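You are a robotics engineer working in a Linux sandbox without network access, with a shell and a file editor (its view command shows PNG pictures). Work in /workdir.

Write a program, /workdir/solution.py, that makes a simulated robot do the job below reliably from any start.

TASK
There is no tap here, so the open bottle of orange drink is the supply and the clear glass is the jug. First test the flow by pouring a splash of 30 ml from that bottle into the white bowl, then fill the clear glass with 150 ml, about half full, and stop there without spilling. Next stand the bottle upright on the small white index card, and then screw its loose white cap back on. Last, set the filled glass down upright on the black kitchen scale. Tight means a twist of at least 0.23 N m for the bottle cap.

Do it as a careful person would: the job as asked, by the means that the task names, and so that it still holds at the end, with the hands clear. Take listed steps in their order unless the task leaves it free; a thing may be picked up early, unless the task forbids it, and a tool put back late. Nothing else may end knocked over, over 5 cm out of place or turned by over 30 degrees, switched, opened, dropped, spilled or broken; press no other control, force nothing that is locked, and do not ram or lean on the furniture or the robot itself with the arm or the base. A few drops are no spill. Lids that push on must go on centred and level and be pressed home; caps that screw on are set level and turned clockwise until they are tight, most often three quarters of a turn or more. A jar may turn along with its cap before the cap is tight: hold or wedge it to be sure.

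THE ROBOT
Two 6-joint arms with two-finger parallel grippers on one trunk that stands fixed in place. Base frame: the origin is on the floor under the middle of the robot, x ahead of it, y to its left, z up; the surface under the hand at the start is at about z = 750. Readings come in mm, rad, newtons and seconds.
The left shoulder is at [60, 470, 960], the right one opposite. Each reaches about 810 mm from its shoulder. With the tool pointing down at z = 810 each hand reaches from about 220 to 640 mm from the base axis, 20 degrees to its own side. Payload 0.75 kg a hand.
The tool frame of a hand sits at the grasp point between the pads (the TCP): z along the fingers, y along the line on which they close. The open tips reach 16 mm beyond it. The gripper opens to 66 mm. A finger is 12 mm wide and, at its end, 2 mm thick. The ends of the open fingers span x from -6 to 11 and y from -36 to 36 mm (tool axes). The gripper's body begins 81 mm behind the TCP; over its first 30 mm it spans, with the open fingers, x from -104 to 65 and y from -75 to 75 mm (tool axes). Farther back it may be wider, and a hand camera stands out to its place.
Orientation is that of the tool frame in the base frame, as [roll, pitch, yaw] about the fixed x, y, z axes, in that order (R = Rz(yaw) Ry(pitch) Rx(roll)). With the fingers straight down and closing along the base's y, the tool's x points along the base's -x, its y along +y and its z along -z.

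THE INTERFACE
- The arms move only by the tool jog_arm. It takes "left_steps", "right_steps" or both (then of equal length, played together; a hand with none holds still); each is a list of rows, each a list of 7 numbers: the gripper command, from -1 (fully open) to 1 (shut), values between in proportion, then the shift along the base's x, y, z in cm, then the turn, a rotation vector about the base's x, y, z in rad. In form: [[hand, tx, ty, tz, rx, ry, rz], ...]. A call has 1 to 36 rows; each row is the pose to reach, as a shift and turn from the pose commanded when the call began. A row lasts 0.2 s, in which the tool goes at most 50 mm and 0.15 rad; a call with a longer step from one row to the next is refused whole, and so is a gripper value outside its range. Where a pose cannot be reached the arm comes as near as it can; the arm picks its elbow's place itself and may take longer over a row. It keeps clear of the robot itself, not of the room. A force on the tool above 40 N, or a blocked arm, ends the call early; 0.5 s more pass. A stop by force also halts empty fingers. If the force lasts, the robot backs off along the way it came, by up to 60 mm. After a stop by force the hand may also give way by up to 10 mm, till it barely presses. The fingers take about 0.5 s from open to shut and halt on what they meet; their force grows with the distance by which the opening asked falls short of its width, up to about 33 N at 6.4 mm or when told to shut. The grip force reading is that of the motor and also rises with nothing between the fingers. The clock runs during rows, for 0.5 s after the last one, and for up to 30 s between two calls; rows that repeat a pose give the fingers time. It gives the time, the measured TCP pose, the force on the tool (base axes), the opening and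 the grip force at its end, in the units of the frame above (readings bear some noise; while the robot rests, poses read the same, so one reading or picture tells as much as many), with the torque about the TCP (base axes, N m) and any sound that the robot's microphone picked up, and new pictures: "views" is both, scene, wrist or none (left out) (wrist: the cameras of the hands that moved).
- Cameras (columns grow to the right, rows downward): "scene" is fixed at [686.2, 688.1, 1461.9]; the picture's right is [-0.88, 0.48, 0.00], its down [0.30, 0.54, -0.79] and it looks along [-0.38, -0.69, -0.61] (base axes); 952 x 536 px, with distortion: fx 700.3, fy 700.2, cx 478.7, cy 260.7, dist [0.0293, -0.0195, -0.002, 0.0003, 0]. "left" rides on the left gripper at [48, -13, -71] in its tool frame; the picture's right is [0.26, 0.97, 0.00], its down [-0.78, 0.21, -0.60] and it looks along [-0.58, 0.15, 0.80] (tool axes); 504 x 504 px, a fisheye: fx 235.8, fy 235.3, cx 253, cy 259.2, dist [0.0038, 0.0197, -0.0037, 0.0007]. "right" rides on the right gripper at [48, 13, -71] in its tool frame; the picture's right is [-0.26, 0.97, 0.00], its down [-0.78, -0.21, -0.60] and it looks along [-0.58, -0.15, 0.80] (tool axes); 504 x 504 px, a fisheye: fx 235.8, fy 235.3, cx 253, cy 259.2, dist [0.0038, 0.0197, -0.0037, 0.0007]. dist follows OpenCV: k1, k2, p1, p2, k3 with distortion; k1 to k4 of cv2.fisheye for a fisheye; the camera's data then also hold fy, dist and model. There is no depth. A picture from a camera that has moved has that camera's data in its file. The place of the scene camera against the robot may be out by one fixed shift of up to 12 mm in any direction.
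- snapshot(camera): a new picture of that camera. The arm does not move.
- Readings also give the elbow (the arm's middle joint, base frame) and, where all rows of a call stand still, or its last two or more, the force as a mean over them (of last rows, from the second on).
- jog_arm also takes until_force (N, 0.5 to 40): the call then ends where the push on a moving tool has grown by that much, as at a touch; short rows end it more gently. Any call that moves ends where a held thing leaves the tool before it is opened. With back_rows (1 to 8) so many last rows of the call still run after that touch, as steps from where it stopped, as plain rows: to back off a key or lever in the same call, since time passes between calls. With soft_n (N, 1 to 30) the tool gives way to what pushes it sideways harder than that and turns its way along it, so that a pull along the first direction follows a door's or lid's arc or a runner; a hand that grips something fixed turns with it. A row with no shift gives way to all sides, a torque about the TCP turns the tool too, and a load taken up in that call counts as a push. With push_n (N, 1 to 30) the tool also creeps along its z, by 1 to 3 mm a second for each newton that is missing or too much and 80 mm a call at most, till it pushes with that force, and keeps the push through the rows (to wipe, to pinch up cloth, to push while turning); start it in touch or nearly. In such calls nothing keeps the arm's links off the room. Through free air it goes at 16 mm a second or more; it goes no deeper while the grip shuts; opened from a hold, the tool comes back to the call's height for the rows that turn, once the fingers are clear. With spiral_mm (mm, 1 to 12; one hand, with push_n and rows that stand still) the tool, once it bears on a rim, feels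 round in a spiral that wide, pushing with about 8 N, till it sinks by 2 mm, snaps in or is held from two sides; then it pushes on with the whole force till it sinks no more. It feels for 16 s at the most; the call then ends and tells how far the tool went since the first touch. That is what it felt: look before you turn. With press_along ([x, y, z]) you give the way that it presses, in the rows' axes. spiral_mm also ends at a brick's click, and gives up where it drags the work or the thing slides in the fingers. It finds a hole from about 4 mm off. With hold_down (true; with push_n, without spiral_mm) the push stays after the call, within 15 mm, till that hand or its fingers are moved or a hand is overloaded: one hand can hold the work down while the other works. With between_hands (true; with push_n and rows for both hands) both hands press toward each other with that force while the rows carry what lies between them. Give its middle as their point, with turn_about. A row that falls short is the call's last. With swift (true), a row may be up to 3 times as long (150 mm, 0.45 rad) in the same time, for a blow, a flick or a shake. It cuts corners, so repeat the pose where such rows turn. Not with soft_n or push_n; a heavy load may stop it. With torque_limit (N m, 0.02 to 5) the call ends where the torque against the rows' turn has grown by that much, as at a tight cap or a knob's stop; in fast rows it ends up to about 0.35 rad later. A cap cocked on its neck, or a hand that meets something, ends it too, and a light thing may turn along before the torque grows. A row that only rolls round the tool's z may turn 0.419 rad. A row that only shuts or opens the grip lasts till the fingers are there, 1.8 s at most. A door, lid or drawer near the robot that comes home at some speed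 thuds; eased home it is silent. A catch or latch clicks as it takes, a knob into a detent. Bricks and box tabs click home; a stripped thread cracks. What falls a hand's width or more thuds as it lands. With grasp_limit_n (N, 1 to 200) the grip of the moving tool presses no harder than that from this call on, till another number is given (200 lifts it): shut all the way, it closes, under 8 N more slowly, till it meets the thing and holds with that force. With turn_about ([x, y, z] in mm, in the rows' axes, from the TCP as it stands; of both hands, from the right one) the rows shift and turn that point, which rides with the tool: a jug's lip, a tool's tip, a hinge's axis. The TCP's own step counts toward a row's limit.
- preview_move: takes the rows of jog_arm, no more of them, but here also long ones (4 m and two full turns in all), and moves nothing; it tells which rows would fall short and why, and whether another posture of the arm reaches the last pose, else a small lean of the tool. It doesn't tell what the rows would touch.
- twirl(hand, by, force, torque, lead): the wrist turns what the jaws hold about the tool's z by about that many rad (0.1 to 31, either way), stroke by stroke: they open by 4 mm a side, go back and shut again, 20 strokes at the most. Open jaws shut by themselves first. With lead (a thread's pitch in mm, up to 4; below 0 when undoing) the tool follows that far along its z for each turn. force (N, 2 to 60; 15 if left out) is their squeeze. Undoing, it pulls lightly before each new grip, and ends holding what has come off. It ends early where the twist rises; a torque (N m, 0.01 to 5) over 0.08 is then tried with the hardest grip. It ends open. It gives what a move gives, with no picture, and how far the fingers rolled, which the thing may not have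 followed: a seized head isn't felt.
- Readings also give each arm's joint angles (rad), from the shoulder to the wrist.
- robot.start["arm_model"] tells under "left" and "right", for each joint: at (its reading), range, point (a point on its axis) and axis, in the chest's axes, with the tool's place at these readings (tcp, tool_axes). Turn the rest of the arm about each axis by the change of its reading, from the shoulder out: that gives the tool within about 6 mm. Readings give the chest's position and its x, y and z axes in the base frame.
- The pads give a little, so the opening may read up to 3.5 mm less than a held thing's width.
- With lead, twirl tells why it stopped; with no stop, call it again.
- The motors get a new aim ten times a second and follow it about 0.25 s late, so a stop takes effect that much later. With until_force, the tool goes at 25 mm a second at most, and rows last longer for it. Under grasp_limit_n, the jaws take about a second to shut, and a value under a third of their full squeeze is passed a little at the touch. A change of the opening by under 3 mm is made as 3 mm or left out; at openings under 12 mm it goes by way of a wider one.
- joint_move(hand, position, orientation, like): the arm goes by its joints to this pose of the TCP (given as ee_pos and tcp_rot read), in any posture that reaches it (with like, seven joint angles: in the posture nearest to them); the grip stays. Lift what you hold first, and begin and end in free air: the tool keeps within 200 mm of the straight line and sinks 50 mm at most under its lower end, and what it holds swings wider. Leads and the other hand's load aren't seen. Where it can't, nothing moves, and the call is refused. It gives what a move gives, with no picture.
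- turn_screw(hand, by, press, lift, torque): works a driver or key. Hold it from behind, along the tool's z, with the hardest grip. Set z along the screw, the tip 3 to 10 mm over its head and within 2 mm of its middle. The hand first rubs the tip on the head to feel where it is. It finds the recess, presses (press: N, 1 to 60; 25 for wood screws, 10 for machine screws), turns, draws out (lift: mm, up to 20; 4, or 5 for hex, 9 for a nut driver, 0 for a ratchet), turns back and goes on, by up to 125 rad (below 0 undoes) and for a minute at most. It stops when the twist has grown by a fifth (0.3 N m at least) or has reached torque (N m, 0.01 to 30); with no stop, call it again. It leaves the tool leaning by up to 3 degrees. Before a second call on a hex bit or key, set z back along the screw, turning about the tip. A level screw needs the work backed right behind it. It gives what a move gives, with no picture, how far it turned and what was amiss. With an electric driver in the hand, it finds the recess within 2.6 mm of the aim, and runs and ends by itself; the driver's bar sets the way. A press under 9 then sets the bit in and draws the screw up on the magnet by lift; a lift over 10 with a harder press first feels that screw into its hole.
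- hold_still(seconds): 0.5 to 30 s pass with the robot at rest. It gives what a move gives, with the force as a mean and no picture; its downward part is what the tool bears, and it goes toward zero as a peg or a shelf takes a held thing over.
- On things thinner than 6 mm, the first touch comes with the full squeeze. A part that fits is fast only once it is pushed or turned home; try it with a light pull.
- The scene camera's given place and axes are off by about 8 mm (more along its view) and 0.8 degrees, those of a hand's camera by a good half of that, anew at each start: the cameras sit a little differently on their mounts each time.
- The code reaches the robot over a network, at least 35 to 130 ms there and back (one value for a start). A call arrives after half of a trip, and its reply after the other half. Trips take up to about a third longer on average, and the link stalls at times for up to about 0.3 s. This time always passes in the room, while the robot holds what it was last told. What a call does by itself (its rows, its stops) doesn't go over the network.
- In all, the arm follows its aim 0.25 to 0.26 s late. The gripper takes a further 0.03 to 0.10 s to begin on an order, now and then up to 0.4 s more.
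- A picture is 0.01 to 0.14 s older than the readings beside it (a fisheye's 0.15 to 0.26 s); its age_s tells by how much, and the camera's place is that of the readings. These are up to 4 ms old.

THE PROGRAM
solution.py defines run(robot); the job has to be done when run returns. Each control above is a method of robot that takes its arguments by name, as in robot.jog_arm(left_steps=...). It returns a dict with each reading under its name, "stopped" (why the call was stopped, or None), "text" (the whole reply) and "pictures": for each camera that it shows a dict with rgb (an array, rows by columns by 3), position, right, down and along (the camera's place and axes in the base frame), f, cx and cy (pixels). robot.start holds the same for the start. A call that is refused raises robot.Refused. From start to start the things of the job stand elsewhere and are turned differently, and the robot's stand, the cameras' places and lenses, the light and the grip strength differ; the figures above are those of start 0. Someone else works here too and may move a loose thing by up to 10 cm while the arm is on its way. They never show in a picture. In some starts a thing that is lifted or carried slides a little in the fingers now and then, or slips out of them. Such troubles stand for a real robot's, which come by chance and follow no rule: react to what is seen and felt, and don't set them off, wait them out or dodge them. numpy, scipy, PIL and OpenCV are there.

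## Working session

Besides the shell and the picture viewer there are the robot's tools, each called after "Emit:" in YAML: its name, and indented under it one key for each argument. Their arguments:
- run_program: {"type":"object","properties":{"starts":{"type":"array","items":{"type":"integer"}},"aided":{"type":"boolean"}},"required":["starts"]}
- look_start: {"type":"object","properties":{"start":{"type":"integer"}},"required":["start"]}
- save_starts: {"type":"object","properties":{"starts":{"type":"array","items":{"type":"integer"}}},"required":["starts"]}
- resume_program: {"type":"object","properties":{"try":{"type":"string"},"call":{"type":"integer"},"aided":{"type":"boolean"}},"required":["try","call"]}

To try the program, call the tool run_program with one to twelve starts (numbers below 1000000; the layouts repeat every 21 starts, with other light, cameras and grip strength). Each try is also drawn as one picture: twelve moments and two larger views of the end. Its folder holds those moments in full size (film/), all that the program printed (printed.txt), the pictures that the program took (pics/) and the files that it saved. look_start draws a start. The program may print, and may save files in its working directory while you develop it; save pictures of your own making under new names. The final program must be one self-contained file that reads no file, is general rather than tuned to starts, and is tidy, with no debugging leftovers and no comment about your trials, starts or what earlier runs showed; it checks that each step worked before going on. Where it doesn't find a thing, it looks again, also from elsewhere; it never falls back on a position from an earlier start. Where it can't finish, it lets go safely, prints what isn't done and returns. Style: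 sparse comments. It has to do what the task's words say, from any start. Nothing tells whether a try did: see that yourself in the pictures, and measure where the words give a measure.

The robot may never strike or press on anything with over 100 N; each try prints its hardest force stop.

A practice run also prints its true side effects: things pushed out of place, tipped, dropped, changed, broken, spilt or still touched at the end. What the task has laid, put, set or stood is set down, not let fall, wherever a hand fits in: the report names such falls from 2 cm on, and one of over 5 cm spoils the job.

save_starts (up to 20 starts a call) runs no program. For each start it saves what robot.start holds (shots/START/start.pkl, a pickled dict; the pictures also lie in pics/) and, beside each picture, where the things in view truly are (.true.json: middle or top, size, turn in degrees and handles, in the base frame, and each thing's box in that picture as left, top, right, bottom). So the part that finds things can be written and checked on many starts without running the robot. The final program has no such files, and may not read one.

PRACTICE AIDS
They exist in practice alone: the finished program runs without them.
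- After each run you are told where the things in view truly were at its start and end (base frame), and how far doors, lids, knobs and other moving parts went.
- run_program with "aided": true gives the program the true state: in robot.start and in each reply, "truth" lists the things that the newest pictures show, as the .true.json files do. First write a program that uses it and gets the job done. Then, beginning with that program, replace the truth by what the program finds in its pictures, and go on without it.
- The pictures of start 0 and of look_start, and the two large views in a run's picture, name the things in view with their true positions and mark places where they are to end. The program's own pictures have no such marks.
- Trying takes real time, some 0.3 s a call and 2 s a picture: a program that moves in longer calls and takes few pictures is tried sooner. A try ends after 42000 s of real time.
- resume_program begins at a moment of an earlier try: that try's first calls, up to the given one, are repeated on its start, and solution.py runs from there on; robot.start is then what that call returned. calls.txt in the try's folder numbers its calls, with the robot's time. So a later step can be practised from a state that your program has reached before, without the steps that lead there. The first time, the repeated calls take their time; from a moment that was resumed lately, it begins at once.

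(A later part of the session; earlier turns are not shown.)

```bash
cd /workdir && ls && ls runs | tail -20 && wc -l src/*.py dev/*.py
```

```text
dev
pics
runs
shots
solution.py
src
start0
tmp
view
014_start4
014_start5
014_start6
014_start7
014_start8
014_start9
015_start1
015_start12
015_start3
015_start4
015_start7
015_start9
016_start4
016_start9
017_start1
017_start12
017_start3
017_start4
017_start7
017_start9
   360 src/a_arm.py
   278 src/b_vision.py
   283 src/c_job.py
     5 dev/build.py
    36 dev/cam.py
    17 dev/crop.py
    15 dev/e1.py
    11 dev/e2.py
    17 dev/e3.py
    21 dev/e4.py
    15 dev/e5.py
    38 dev/e6.py
    66 dev/e7.py
    54 dev/e8.py
    51 dev/f1.py
    17 dev/f2.py
    15 dev/f3.py
    31 dev/fake.py
    25 dev/fitk.py
    33 dev/harness.py
    18 dev/lay.py
   196 dev/lib0.py
    33 dev/log.py
    10 dev/mont.py
    50 dev/off.py
    19 dev/plot.py
    14 dev/sheet.py
     5 dev/short.py
     6 dev/t1.py
    24 dev/t10.py
    64 dev/t11.py
    21 dev/t12.py
    10 dev/t13.py
    28 dev/t14.py
     9 dev/t15.py
    16 dev/t16.py
     9 dev/t17.py
    13 dev/t18.py
    14 dev/t19.py
     7 dev/t2.py
    12 dev/t20.py
    22 dev/t21.py
    14 dev/t22.py
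     6 dev/t3.py
     9 dev/t4.py
    21 dev/t5.py
     9 dev/t6.py
    18 dev/t7.py
    22 dev/t8.py
    20 dev/t9.py
    14 dev/tab.py
     8 dev/trace.py
     9 dev/trace2.py
  2138 total
```

```bash
cd /workdir && cat src/a_arm.py
```

```text
"""Pour 30 ml into the bowl and 150 ml into the glass, cap the bottle on the card, set the glass on the scale.

Lengths are in mm and angles in rad, in the base frame, unless a name says otherwise.
"""
from collections import namedtuple

import cv2
import numpy as np
from scipy.ndimage import map_coordinates
from scipy.spatial.transform import Rotation

TABLE = 750.0
UP = np.array([0.0, 0.0, 1.0])


class Trouble(Exception):
    """A step did not work and could not be mended."""


class Lost(Trouble):
    """A held thing has left the fingers."""


def rot(vector):
    return Rotation.from_rotvec(np.array(vector, float)).as_matrix()


def rotvec(matrix):
    return Rotation.from_matrix(matrix).as_rotvec()


def rot_y(angle):
    return rot([0, angle, 0])


def rot_z(angle):
    return rot([0, 0, angle])


def tilt_to(up):
    return Rotation.align_vectors([up], [UP])[0].as_matrix()


def heading(angle):
    return np.array([np.cos(angle), np.sin(angle), 0.0])


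def at(xy, z):
    return np.array([xy[0], xy[1], z], float)


def span(a, b):
    return float(np.hypot(a[0] - b[0], a[1] - b[1]))


def tool(yaw, pitch, roll=0.0):
    """Fingers along yaw, pitched below the horizontal; the camera is below at roll 0 and on top at roll pi."""
    z = heading(yaw) * np.cos(pitch) - UP * np.sin(pitch)
    y = heading(yaw + np.pi / 2)
    return np.stack([np.cross(y, z), y, z], 1) @ rot_z(roll)


def ease(count):
    u = np.arange(1, count + 1) / count
    return 0.6 * u + 0.4 * u * u * (3 - 2 * u)


class Arm:
    """Moves one arm along joint paths, commanding ahead of each joint's sag and friction."""

    UPPER, KINK, FORE, HAND = np.hypot(60, 300), np.arctan2(60, 300), 300.0, 199.7
    LOW = np.array([-3.0, -1.8, 0.3, -3.0, 0.06, -2.9])
    HIGH = np.array([3.0, 1.21, 3.05, 3.0, 2.17, 2.9])
    STIFFNESS = np.array([145e3, 220e3])
    EASY_REACH = 545.0
    CLEAR = TABLE + 235
    PARKED = np.array([0.1, 0.1, 1.3, 0.0, 1.7, 0.0])
    BALLS = np.array([[x, 0, -96] for x in (-84, -50, 0, 45)] + [[48, 0, -71], [0, 0, -150], [0, 0, -200]]
                     + [[3, s * y, z] for y, z in ((30, -96), (56, -96), (44, -50), (38, -22), (34, 4)) for s in (-1, 1)])
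    RADII = np.array([22.0] * 13 + [15.0] * 2 + [9.0] * 2)

    def __init__(self, bot, name):
        self.bot, self.name = bot, name
        self.side = 1.0 if name == 'right' else -1.0
        start = bot.state
        self.shoulder = np.array(start['chest position']) + start['arm_model'][name]['point'][1]
        self.sag = np.array([0.0, 0.025, 0.006, 0.0, 0.003, 0.0])
        self.friction = np.array([0.003, 0.021, 0.008, 0.003, 0.006, 0.003])
        self.aim = self.q
        self.grip = -1.0
        self.load = 0.0
        self.held_width = None

    def read(self, what):
        return np.array(self.bot.state[f'{self.name}_{what}'], float)

    @property
    def q(self):
        return np.delete(self.read('joint angles'), 2)

    @property
    def p(self):
        return self.forward(self.q)[0]

    @property
    def R(self):
        return self.forward(self.q)[1]

    @property
    def opening(self):
        return float(self.read('grip_width'))

    def forward(self, q):
        base = rot_z(self.side * q[0])
        fore = base @ rot_y(q[1] + q[2])
        elbow = self.shoulder + base @ rot_y(q[1]) @ [60, 0, 300]
        R = fore @ rot_z(self.side * q[3]) @ rot_y(q[4]) @ rot_z(self.side * q[5])
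        return elbow + fore[:, 2] * self.FORE + R[:, 2] * self.HAND, R, elbow

    def inverse(self, p, R):
        w = p - R[:, 2] * self.HAND - self.shoulder
        cos = np.clip((w @ w - self.UPPER ** 2 - self.FORE ** 2) / (2 * self.UPPER * self.FORE), -1, 1)
        bend = np.arccos(cos)
        lift = np.arctan2(np.hypot(w[0], w[1]), w[2]) - np.arctan2(self.FORE * np.sin(bend), self.UPPER + self.FORE * cos)
        return self.with_wrist([self.side * np.arctan2(w[1], w[0]), lift - self.KINK, bend + self.KINK], R)

    def with_wrist(self, q, R):
        M = (rot_z(self.side * q[0]) @ rot_y(q[1] + q[2])).T @ R
        wrist = [self.side * np.arctan2(M[1, 2], M[0, 2]), np.arccos(np.clip(M[2, 2], -1, 1)),
                 self.side * np.arctan2(M[2, 1], -M[2, 0])]
        return np.r_[q[:3], wrist]

    def bearing(self, p):
        return float(np.arctan2(p[1] - self.shoulder[1], p[0] - self.shoulder[0]))

    def reach(self, p, R):
        return float(np.linalg.norm(p - R[:, 2] * self.HAND - self.shoulder))

    def can(self, p, R, reach=EASY_REACH):
        q = self.inverse(p, R)
        return self.reach(p, R) <= reach and bool(np.all(q > self.LOW) and np.all(q < self.HIGH))

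    def lowest(self, p, R):
        return ((p + self.BALLS @ R.T)[:, 2] - self.RADII).min()

    def room(self, p, R, place, radius, top):
        """The gap between the hand and an upright cylinder."""
        balls = p + self.BALLS @ R.T
        aside = np.hypot(balls[:, 0] - place[0], balls[:, 1] - place[1]) - radius
        return float((np.hypot(np.maximum(aside, 0), np.maximum(balls[:, 2] - top, 0)) - self.RADII).min())

    def room_to(self, p, R, other):
        """The gap between this hand and the other one as it stands."""
        mine, theirs = p + self.BALLS @ R.T, other.p + self.BALLS @ other.R.T
        return float((np.linalg.norm(mine[:, None] - theirs, axis=2) - self.RADII[:, None] - self.RADII).min())

    def yielding(self, q, force):
        """How far the joints give way to a downward force on the tool."""
        p, _, elbow = self.forward(q)
        levers = np.array([span(p, self.shoulder), span(p, self.shoulder) - span(elbow, self.shoulder)])
        return np.r_[0, force * levers / self.STIFFNESS, 0, 0, 0]

    def take_over(self):
        """Make the commanded pose a known one."""
        p, R, _ = self.forward(self.q - self.sag)
        self.bot.call('joint_move', hand=self.name, position=p.tolist(),
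                      orientation=Rotation.from_matrix(R).as_euler('xyz').tolist(), like=self.read('joint angles').tolist())
        self.aim = self.inverse(p, R)

    def send(self, aims, **options):
        """Command these joint angles, a row each; gives the reason for a stop, or None."""
        rows, last = [], self.aim
        for aim in aims:
            (a, A, _), (b, B, _) = self.forward(last), self.forward(aim)
            count = int(max(np.linalg.norm(b - a) / 46, np.linalg.norm(rotvec(B @ A.T)) / 0.135)) + 1
            rows += [last + (aim - last) * (i + 1) / count for i in range(count)]
            last = aim
        for first in range(0, len(rows), 36):
            p0, R0, _ = self.forward(self.aim)
            poses = [self.forward(q) for q in rows[first:first + 36]]
            steps = [[self.grip, *((p - p0) / 10).tolist(), *rotvec(R @ R0.T).tolist()] for p, R, _ in poses]
            reply = self.bot.call('jog_arm', **{f'{self.name}_steps': steps}, **options)
            self.aim = rows[first + len(steps) - 1]
            if reply['stopped']:
                self.aim = self.q
            if self.held_width is not None and (self.opening < self.held_width - 10 or 'held thing left' in (reply['stopped'] or '')):
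                raise Lost(f'the {self.name} hand lost what it held')
            if reply['stopped']:
                return reply['stopped']
        return None

    def follow(self, path, press=0.0, learn=True, lean=0, rest=1, **options):
        """Follow joint angles. press: newtons downward; lean: the way that shoulder and elbow both push."""
        start, way = self.q, np.zeros(6)
        passed, aims = start.copy(), []
        for q in path:
            moved = np.abs(q - passed) > 0.0012
            way[moved], passed[moved] = np.sign(q - passed)[moved], q[moved]
            if lean:
                way[1:3] = lean
            if press:
                way[1], way[2] = 1, way[2] or 1
            aim = q - self.sag - self.yielding(q, self.load - press) + way * self.friction
            aims.append(np.where(way == 0, self.aim, aim))
        stopped = self.send(aims + aims[-1:] * rest, **options)
        if learn and not stopped and not press:
            error = self.q - path[-1]
            valid = (way != 0) & ((np.abs(self.q - start) > 0.001) | (error * way < 0)) & (np.abs(error) < 0.04)
            self.sag += 0.55 * error * valid
            self.friction = np.maximum(self.friction - 0.25 * error * way * valid, 0.001)
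        return stopped

    def straight(self, p, R, step, turn, about):
        p0, R0, _ = self.forward(self.q)
        w = rotvec(R @ R0.T)
        a, b = p0 + R0 @ about, p + R @ about
        path = []
        for u in ease(int(max(np.linalg.norm(b - a) / step, np.linalg.norm(w) / turn)) + 1):
            Ru = rot(w * u) @ R0
            path.append(self.inverse(a + (b - a) * u - Ru @ about, Ru))
        if np.any(path[-1] < self.LOW) or np.any(path[-1] > self.HIGH):
            raise Trouble(f'the {self.name} hand cannot reach {np.round(p).tolist()}')
        return path

    def line(self, p, R=None, step=25.0, turn=0.08, within=4.0, about=(0, 0, 0), **options):
        """A straight move through free air; step and turn are per row of 0.2 s."""
        R = self.R if R is None else R
        for attempt in range(4):
            stopped = self.follow(self.straight(p, R, step, turn, np.array(about, float)), **options)
            if stopped:
                if attempt >= 2:
                    raise Trouble(f'the {self.name} arm was stopped: {stopped}')
                step, turn = step / 2, turn / 2
            elif np.linalg.norm(self.p - p) < within and np.linalg.norm(rotvec(R @ self.R.T)) < 0.01 * within:
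                return
        if np.linalg.norm(self.p - p) > 15:
            raise Trouble(f'the {self.name} arm did not arrive')

    def raised(self, q):
        """These joint angles, with the shoulder turned up until the hand is above everything on the table."""
        q, R = np.array(q, float), self.forward(q)[1]
        for _ in range(4):
            p = self.forward(q)[0]
            missing = self.CLEAR - self.lowest(p, R)
            if missing > 0.5:
                q = self.with_wrist(q - [0, missing / span(p - R[:, 2] * self.HAND, self.shoulder), 0, 0, 0, 0], R)
        return q

    def swing(self, q, step=0.11, shape=np.array, **options):
        """A move by the joints; shape may alter the angles along the way."""
        for _ in range(3):
            start = self.q
            path = [shape(start + (q - start) * u) for u in ease(int(np.abs(q - start).max() / step) + 1)]
            stopped = self.follow(path, **options)
            if not stopped:
                return
            step /= 2
        raise Trouble(f'the {self.name} arm was stopped: {stopped}')

    def lifted(self, q):
        """Like raised, but the wrist keeps its angles."""
        p, R, _ = self.forward(q)
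        missing = max(self.CLEAR - self.lowest(p, R), 0)
        return q - [0, missing / max(span(p, self.shoulder), 150), 0, 0, 0, 0]

    def travel(self, q):
        """Up, over everything and down to these joint angles, with nothing in the hand that could spill."""
        up, over = self.raised(self.q), self.raised(q)
        if np.abs(up - self.q).max() > 0.005:
            self.swing(up, 0.06, lean=-1)
        self.draw_in(self.EASY_REACH)
        self.swing(over, shape=self.lifted)
        if np.abs(over - q).max() > 0.005:
            self.swing(q, 0.05)

    def park(self):
        self.travel(self.PARKED)

    def stretch(self, p, R):
        """Near full stretch, shoulder and elbow turning against each other read as a large force: go up and over."""
        def level(q):
            return self.with_wrist(q, R)

        for _ in range(2):
            start, goal = self.q, self.inverse(p, R)
            shoulder, elbow = (goal - start)[1:3]
            if shoulder * elbow < 0 and abs(elbow) > 0.02:
                self.swing(level([goal[0], min(start[1], goal[1]), min(start[2], goal[2])]), 0.05, level, lean=-1)
                shoulder = 1
            self.swing(goal, 0.04, level, lean=np.sign(shoulder))
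            if np.linalg.norm(self.p - p) < 4:
                return

    def draw_in(self, reach):
        p, R = self.p, self.R
        if self.reach(p, R) > reach + 10:
            wrist = p - R[:, 2] * self.HAND - self.shoulder
            self.stretch(p - at(wrist, 0) * (1 - np.sqrt(reach ** 2 - wrist[2] ** 2) / np.hypot(*wrist[:2])), R)

    def hoist(self, height):
        """Lift the load. Far out the shoulder can hold it but not raise it: the elbow lifts, then the hand folds in."""
        R, path = self.R, [self.q]
        if self.reach(self.p, R) < 465:
            self.line(at(self.p, self.p[2] + 25), step=7)
            self.line(at(self.p, height), step=18)
            return
        for row in range(1, 36):
            if self.forward(path[-1])[0][2] < height and path[-1][2] > 0.4:
                path.append(self.with_wrist(path[-1] - [0, 0, min(0.008 * row, 0.04), 0, 0, 0], R))
        self.follow(path, learn=False, lean=-1)
        for fold in (1.3, 1.65, 2.0):
            q, R = self.q, self.R
            turn = self.side * (q[0] - fold) - np.arctan2(R[1, 2], R[0, 2])
            path = [self.with_wrist(q, rot_z(turn * u) @ R) for u in ease(int(abs(turn) / 0.08) + 1)]
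            path += [self.with_wrist(q - [0, rise, 0, 0, 0, 0], rot_z(turn) @ R) for rise in (0.01, 0.025, 0.04)]
            self.follow(path, learn=False, lean=-1)
            if q[1] - self.q[1] > 0.02:
                self.draw_in(510)
                return
        raise Trouble(f'the {self.name} arm cannot lift the load')

    def lower(self, floor, step=4.0):
        """Go down until something bears the hand, at most to this height; gives whether it did."""
        p, R = self.p, self.R
        for z in np.arange(p[2] - step, floor - step, -step):
            stopped = self.follow([self.inverse(at(p, z), R)], learn=False, lean=1)
            if stopped or self.p[2] - z > 7:
                self.relax()
                return True
        return False

    def relax(self):
        """Stay here, pressing no more than the hand's load does."""
        self.send([self.q - self.sag] * 2)

    def set_opening(self, width, **options):
        self.grip = float(np.clip(1 - width / 33, -1, 1))
        self.send([self.aim] * 4, **options)
        return self.opening

    def release(self, width=66.0):
        self.held_width, self.load = None, 0.0
        self.set_opening(width)


class Bot:
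    """The robot's newest readings and its two arms."""

    def __init__(self, robot):
        self.robot = robot
        self.state = dict(robot.start)
        self.left, self.right = Arm(self, 'left'), Arm(self, 'right')

    def call(self, control, **arguments):
        try:
            reply = getattr(self.robot, control)(**arguments)
        except self.robot.Refused as refusal:
            raise Trouble(f'{control} was refused: {refusal}') from refusal
        self.state.update(reply)
        return reply
```

```bash
cd /workdir && cat src/b_vision.py
```

```text
Edge = namedtuple('Edge', 'points tangents layer contrast width')
Shape = namedtuple('Shape', 'name outline size height yaws')
Seen = namedtuple('Seen', 'place up yaw score level')


def circle(radius, z, count, layer, contrast, width=0.0, arc=np.pi):
    """With a width, a line that is brighter than both sides; without, an area that is brighter than what is round it.

    A negative contrast means darker. The arc reaches so far to either side of -x.
    """
    a = np.pi + arc * ((2 * np.arange(count) + 1) / count - 1)
    return Edge(np.c_[radius * np.cos(a), radius * np.sin(a), 0 * a + z], np.c_[-np.sin(a), np.cos(a), 0 * a], layer, contrast, width)


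def strokes(ends, count, layer, contrast):
    """Straight edges, each given by its two ends, with the area on their left."""
    u = (np.arange(count)[:, None] + 0.5) / count
    ends = np.array(ends, float)
    points = [a + (b - a) * u for a, b in ends]
    tangents = [(b - a) / np.linalg.norm(b - a) + 0 * u for a, b in ends]
    return Edge(np.vstack(points), np.vstack(tangents), layer, contrast, 0.0)


def rectangle(x, y, corner, count, layer, contrast):
    a, b = x - corner, y - corner
    ends = [[(x, -b, 0), (x, b, 0)], [(a, y, 0), (-a, y, 0)], [(-x, b, 0), (-x, -b, 0)], [(-a, -y, 0), (a, -y, 0)]]
    return strokes(ends, count, layer, contrast)


def flanks(radius, low, high, away, count, layer, contrast):
    """The two sides of an upright cylinder, seen from so far along -x."""
    x = -radius * min(radius / away, 0.9)
    y = np.sqrt(radius ** 2 - x ** 2)
    return strokes([[(x, -y, low), (x, -y, high)], [(x, y, high), (x, y, low)]], count, layer, contrast)


def bottle_outline(away):
    """The pale ring on the neck, the label's upper edge, its orange band and the drink near the foot."""
    return [circle(19.4, 0, 40, 'white', 0.08, 4.0), circle(35, -48.5, 12, 'white', -0.15, arc=0.7),
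            flanks(35, -99, -87, away, 4, 'drink', 0.12), flanks(35, -175, -150, away, 6, 'drink', 0.12)]


BOTTLE = Shape('bottle', bottle_outline, 30, 187, None)
NECK = Shape('neck', lambda away: bottle_outline(away)[:1], 20, 187, [0])
CAP = Shape('cap', lambda away: [circle(20.0, 0, 36, 'white', 0.18)], 20, 15, [0])
BOWL = Shape('bowl', lambda away: [circle(74.5, 0, 48, 'white', 0.2)], 75, 68, [0])
GLASS = Shape('glass', lambda away: [circle(37.5, 0, 56, 'bright', -0.08, 2.0)], 30, 92, [0])
CARD = Shape('card', lambda away: [rectangle(63.5, 38, 4, 10, 'white', 0.2)], 55, 2, np.arange(20) * np.pi / 20)
SCALE = Shape('scale', lambda away: [rectangle(85, 110, 22, 12, 'bright', -0.2)], 100, 18, np.arange(20) * np.pi / 20)


class View:
    """One picture of a hand's camera."""

    def __init__(self, picture, centre, axes, tcp=None, hidden=()):
        self.lens, self.centre, self.axes, self.tcp = picture, centre, axes, tcp
        self.rgb = cv2.GaussianBlur(picture['rgb'].astype(np.float32), (0, 0), 0.6)
        red, green, _ = cv2.split(self.rgb)
        self.layers = {'white': self.rgb.min(2) + 8, 'bright': self.rgb.max(2) + 8,
                       'drink': 0.25 + np.clip((red - green) / (red + green + 16), 0.1, 0.6)}
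        rows, columns = red.shape
        self.clear = np.zeros((rows, columns), np.uint8)
        cv2.circle(self.clear, (columns // 2, rows // 2), int(0.495 * columns), 1, -1)
        self.clear[[0, -1]] = self.clear[:, [0, -1]] = 0
        for corners in hidden:
            cv2.fillPoly(self.clear, [self.project(corners).round().astype(np.int32)], 0)
        self.clear = cv2.erode(self.clear, np.ones((5, 5), np.uint8))

    def hide(self, place, up, *rings):
        """Leave out what lies behind a round thing, given by the radii and heights of its rings."""
        points = np.vstack([circle(radius, z, 24, None, 0).points for radius, z in rings]) @ tilt_to(up).T + place
        cv2.fillPoly(self.clear, [cv2.convexHull(self.project(points).round().astype(np.int32))], 0)
        return self

    def project(self, points):
        x, y, z = np.moveaxis((points - self.centre) @ self.axes, -1, 0)
        radius = np.hypot(x, y) + 1e-9
        angle = np.arctan2(radius, z)
        scale = angle * np.polyval([*self.lens['dist'][::-1], 1], np.minimum(angle, 1.4) ** 2) / radius
        return np.stack([self.lens['cx'] + self.lens['f'] * scale * x, self.lens['cy'] + self.lens['fy'] * scale * y], -1)

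    def sample(self, layer, pixels):
        flat = pixels.reshape(-1, 2)
        values = map_coordinates(layer, [flat[:, 1], flat[:, 0]], order=int(layer.dtype != np.uint8), mode='nearest')
        return values.reshape(pixels.shape[:-1])

    def trace(self, points, tangents):
        """Pixels of an outline's points, and the directions to its area."""
        pixels = self.project(points)
        along = self.project(points + 0.5 * tangents) - pixels
        return pixels, along[..., ::-1] * [1, -1] / np.linalg.norm(along, axis=-1, keepdims=True)

    def gap(self, edge, distance):
        return 1.3 + 0.62 * edge.width * self.lens['f'] / distance

    def response(self, edge, pixels, inward, gap):
        """1 where the picture shows this edge with its usual contrast."""
        layer = self.layers[edge.layer]
        inside, outside = self.sample(layer, pixels + gap * inward), self.sample(layer, pixels - gap * inward)
        if not edge.width:
            return (inside - outside) / (inside + outside) / edge.contrast
        middle = sum(self.sample(layer, pixels + k * gap * inward) for k in (-0.3, 0, 0.3)) / 3
        sides = np.stack([(middle - side) / (middle + side) / edge.contrast for side in (inside, outside)])
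        return 0.75 * sides.min(0) + 0.25 * sides.max(0)

    def candidates(self, shape, near, radius, count):
        """The likeliest places and turns of a thing that stands on the table."""
        near = at(near, TABLE + shape.height)
        distance = np.linalg.norm(near - self.centre)
        step = max(0.13 * shape.size, 2.2 * distance / self.lens['f'])
        sight = (near - self.centre) / distance
        frame = tilt_to(sight)
        across, depths = np.arange(-radius - 25, radius + 25, step), np.arange(-radius - 25, radius + 25, 0.07 * distance)
        places = near + np.stack(np.meshgrid(across, across, depths), -1).reshape(-1, 3) @ frame.T
        slack = 20 + 0.06 * np.hypot(*(places - self.centre).T[:2])
        places = places[(np.hypot(*(places - near).T[:2]) < radius + 0.04 * distance) & (np.abs(places[:, 2] - near[2]) < slack)]
        places = places[np.linalg.norm(places - self.centre, axis=1) > 0.5 * distance]
        if not len(places):
            return []
        facing = np.arctan2(*(places - self.centre).T[1::-1])
        edges = shape.outline(span(near, self.centre))
        maps = [self.edge_maps(edge, distance, int(round(0.6 * step * self.lens['f'] / distance))) for edge in edges]
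        best, turns = np.zeros(len(places)), np.zeros(len(places))
        for yaw in [facing] if shape.yaws is None else [np.full(1, yaw) for yaw in shape.yaws]:
            spin, total, seen = Rotation.from_euler('z', yaw).as_matrix().transpose(0, 2, 1), 0.0, 0.0
            for edge, stack in zip(edges, maps):
                pixels, inward = self.trace(places[:, None] + edge.points[::2] @ spin, edge.tangents[::2] @ spin)
                u, v = np.moveaxis(np.clip(pixels.round().astype(int), 0, np.array(self.clear.shape[::-1]) - 1), -1, 0)
                sector = np.round(np.arctan2(inward[..., 1], inward[..., 0]) * len(stack) / (2 * np.pi)).astype(int)
                total = total + (stack[sector % len(stack), v, u] * self.clear[v, u]).sum(1)
                seen = seen + (0.4 + 0.6 * self.clear[v, u]).sum(1)
            turns = np.where(total / seen > best, yaw, turns)
            best = np.maximum(best, total / seen)
        found, pixels = [], self.project(places)
        for _ in range(count):
            i = int(np.argmax(best))
            if best[i] > 0.2:
                found.append((places[i], turns[i]))
            best[np.linalg.norm(pixels - pixels[i], axis=1) < 0.22 * shape.size * self.lens['f'] / distance] = 0
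        return found

    def edge_maps(self, edge, distance, slack):
        layer, gap, maps = self.layers[edge.layer], self.gap(edge, distance) + 0.4, []
        for angle in np.arange(16) * np.pi / 8:
            inside, outside = [cv2.warpAffine(layer, np.array([[1, 0, k * np.cos(angle)], [0, 1, k * np.sin(angle)]]),
                                              layer.shape[::-1], borderMode=cv2.BORDER_REPLICATE) for k in (-gap, gap)]
            if edge.width:
                value = np.minimum(*[(layer - side) / (layer + side) / edge.contrast for side in (inside, outside)])
            else:
                value = (inside - outside) / (inside + outside) / edge.contrast
            maps.append(cv2.dilate(np.clip(value, 0, 1), np.ones((2 * slack + 1, 2 * slack + 1), np.uint8)))
        return np.array(maps)

    def settle(self, edges, posed, start, spread, ranges):
        """Fit the numbers that place some edges; posed(numbers, points) gives the points in the base frame."""
        numbers, spread = np.array(start, float), np.array(spread, float)
        points = np.vstack([edge.points for edge in edges])
        for reach in ranges:
            offsets = np.arange(-reach, reach + 0.01, 0.25)
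            targets, normals, strength, visible = [], [], [], []
            for edge in edges:
                here = posed(numbers, edge.points)
                pixels, inward = self.trace(here, posed(numbers, edge.points + edge.tangents) - here)
                gap = self.gap(edge, np.linalg.norm(here - self.centre, axis=1))[:, None, None]
                value = self.response(edge, pixels[:, None] + offsets[:, None] * inward[:, None], inward[:, None], gap)
                pick = np.argmax(value * (1 - 0.3 * (offsets / reach) ** 2), 1)
                targets.append(pixels + offsets[pick, None] * inward)
                normals.append(inward)
                strength.append(np.clip(value[np.arange(len(pick)), pick], 0, 1))
                visible.append(self.sample(self.clear, pixels))
            targets, normals, strength, visible = map(np.concatenate, (targets, normals, strength, visible))

            def misses(trial):
                return ((self.project(posed(trial, points)) - targets) * normals).sum(1)

            for _ in range(4):
                miss = misses(numbers)
                weight = strength * visible / 0.9 / np.sqrt(1 + (miss / (0.25 * reach + 0.3)) ** 2)
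                slopes = np.array([(misses(numbers + 1e-4 * row) - miss) * 1e4 for row in np.diag(spread)]).T
                matrix = np.vstack([slopes * weight[:, None], np.eye(len(spread))])
                numbers -= spread * np.linalg.lstsq(matrix, np.r_[miss * weight, numbers / spread], rcond=None)[0]
        support = strength * visible * (np.abs(misses(numbers)) < 0.8 * ranges[-1])
        return numbers, float(support.sum() / (0.25 + 0.75 * visible).sum())

    def refine(self, shape, place, yaw):
        """Fit a standing thing, allowing for the camera being tilted against its readings."""
        def posed(numbers, points):
            spot = at(place[:2] + numbers[:2], TABLE + shape.height + numbers[2])
            turn = np.arctan2(*(spot - self.centre)[1::-1]) if shape.yaws is None else yaw + numbers[5]
            return self.centre + (points @ rot_z(turn).T + spot - self.centre) @ rot([*numbers[3:5], 0]).T

        size = shape.size * self.lens['f'] / np.linalg.norm(place - self.centre)
        ranges = [round(max(k * size, least)) for k, least in ((0.16, 4), (0.1, 3), (0.05, 2), (0.03, 2))]
        start = [0, 0, place[2] - TABLE - shape.height, 0, 0, 0]
        free = shape.yaws is not None and len(shape.yaws) > 1
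        edges = shape.outline(span(place, self.centre))
        numbers, score = self.settle(edges, posed, start, [300, 300, 8, 0.045, 0.045, 1 if free else 1e-3], ranges)
        found, tilt = posed(numbers, np.zeros((1, 3)))[0], rot([*numbers[3:5], 0])
        distance = np.linalg.norm(found - self.centre)
        odd = (numbers[2] / (18 + 0.04 * distance)) ** 4 + (np.hypot(*numbers[3:5]) / 0.2) ** 4
        odd += (np.linalg.norm(found - place) / (0.4 * distance)) ** 4
        if shape is CAP:
            top = self.sample(self.layers['white'], self.project(posed(numbers, np.vstack([k * edges[0].points for k in (0.2, 0.45, 0.7)]))))
            odd += (top.std() / top.mean() / 0.2) ** 4
        return Seen(found, tilt[:, 2], yaw + numbers[5], score / (1 + odd), self.tcp + tilt.T @ (found - self.tcp))

    def find(self, shape, near, radius):
        fits = [self.refine(shape, *candidate) for candidate in self.candidates(shape, near, radius, 6)]
        if not fits:
            return None
        best = max(fits, key=lambda fit: fit.score)
        for shift in np.vstack([np.eye(3), -np.eye(3)]) * 0.25 * shape.size:
            fit = self.refine(shape, best.place + shift, best.yaw)
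            if fit.score > best.score + 0.02 and span(fit.place, near) < radius + 40:
                best = fit
        return best

    def held(self, shape, place, up, lean):
        """Fit a thing in the hand that is about at this place and leans from up by about lean."""
        ahead = place - self.centre - up * ((place - self.centre) @ up)
        away = np.linalg.norm(ahead)
        frame = np.stack([ahead / away, np.cross(up, ahead / away), up], 1)

        def posed(numbers, points):
            return place + numbers[:3] + points @ (frame @ rot([*numbers[3:], 0])).T

        fits = [self.settle(shape.outline(away), posed, [*shift, 0, 0], [8, 8, 8, lean, lean], [9, 6, 4, 3, 2])
                for shift in np.vstack([np.zeros(3), 5 * frame.T, -5 * frame.T])]
        numbers, score = max(fits, key=lambda fit: fit[1])
        return Seen(place + numbers[:3], frame @ rot([*numbers[3:], 0])[:, 2], 0.0, score, place + numbers[:3])


class Eye:
    """A hand's camera. It finds its true place on the hand from the outline of the fingers."""

    def __init__(self, arm):
        self.arm = arm
        picture = arm.bot.state['pictures'][arm.name]
        self.place = arm.R.T @ (np.array(picture['position']) - arm.p)
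        self.axes = arm.R.T @ np.array([picture['right'], picture['down'], picture['along']], float).T
        self.given = self.place, self.axes
        self.backlit = [picture['rgb']]

    def finger(self, side, top, inner):
        """The corners of a fingertip, and points so far back along its two outer edges."""
        y = self.arm.opening / 2
        upper, lower = np.array([11, side * (y + 1.25), 16]), np.array([1, side * y, 16])
        return (upper + np.outer(top, [0.193, 0.457 * side, -1]), lower + np.outer(inner, [-0.364, 0.1 * side, -1]))

    def calibrate(self, picture):
        self.backlit.append(picture['rgb'])
        view, ends = View({**picture, 'rgb': np.max(self.backlit, 0)}, *self.given), []
        for side in (-1, 1):
            top, inner = self.finger(side, [2, 24], [36, 2, 0])
            ends += [pair[::-side] for pair in (inner[:2], inner[2] + [[2, 0, 0], [8, 0, 0]], top)]
        edge = strokes(ends, 10, 'bright', -0.25)
        grid = np.arange(-15, 15.1, 1.5)
        shifts = np.stack(np.meshgrid(grid, grid, grid[::2]), -1).reshape(-1, 3)
        pixels, inward = view.trace(edge.points[::2] - shifts[:, None], edge.tangents[::2])
        shift = shifts[np.argmax(np.clip(view.response(edge, pixels, inward, 2.5), 0, 2).mean(1))]
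        numbers, score = view.settle([edge], lambda k, points: view.centre + (points - k[:3] - view.centre) @ rot(k[3:]),
                                     [*shift, 0, 0, 0], [6, 6, 6, 0.005, 0.005, 0.005], [5, 3, 2])
        if score > 0.7:
            self.place, self.axes = view.centre + numbers[:3], rot(numbers[3:]) @ view.axes
        return score

    def view(self, picture):
        arm = self.arm
        if len(self.backlit) < 4 and arm.opening > 64:
            self.calibrate(picture)
        p, R, hidden = arm.p, arm.R, []
        for side in (-1, 1):
            top, inner = self.finger(side, np.linspace(80, 0, 9), np.linspace(0, 95, 9))
            hidden.append(p + np.vstack([top, inner, [-10, 150 * side, -80]]) @ R.T)
        return View(picture, p + R @ self.place, R @ self.axes, p, hidden)

    def look(self):
        return self.view(self.arm.bot.call('snapshot', camera=self.arm.name)['pictures'][self.arm.name])
```

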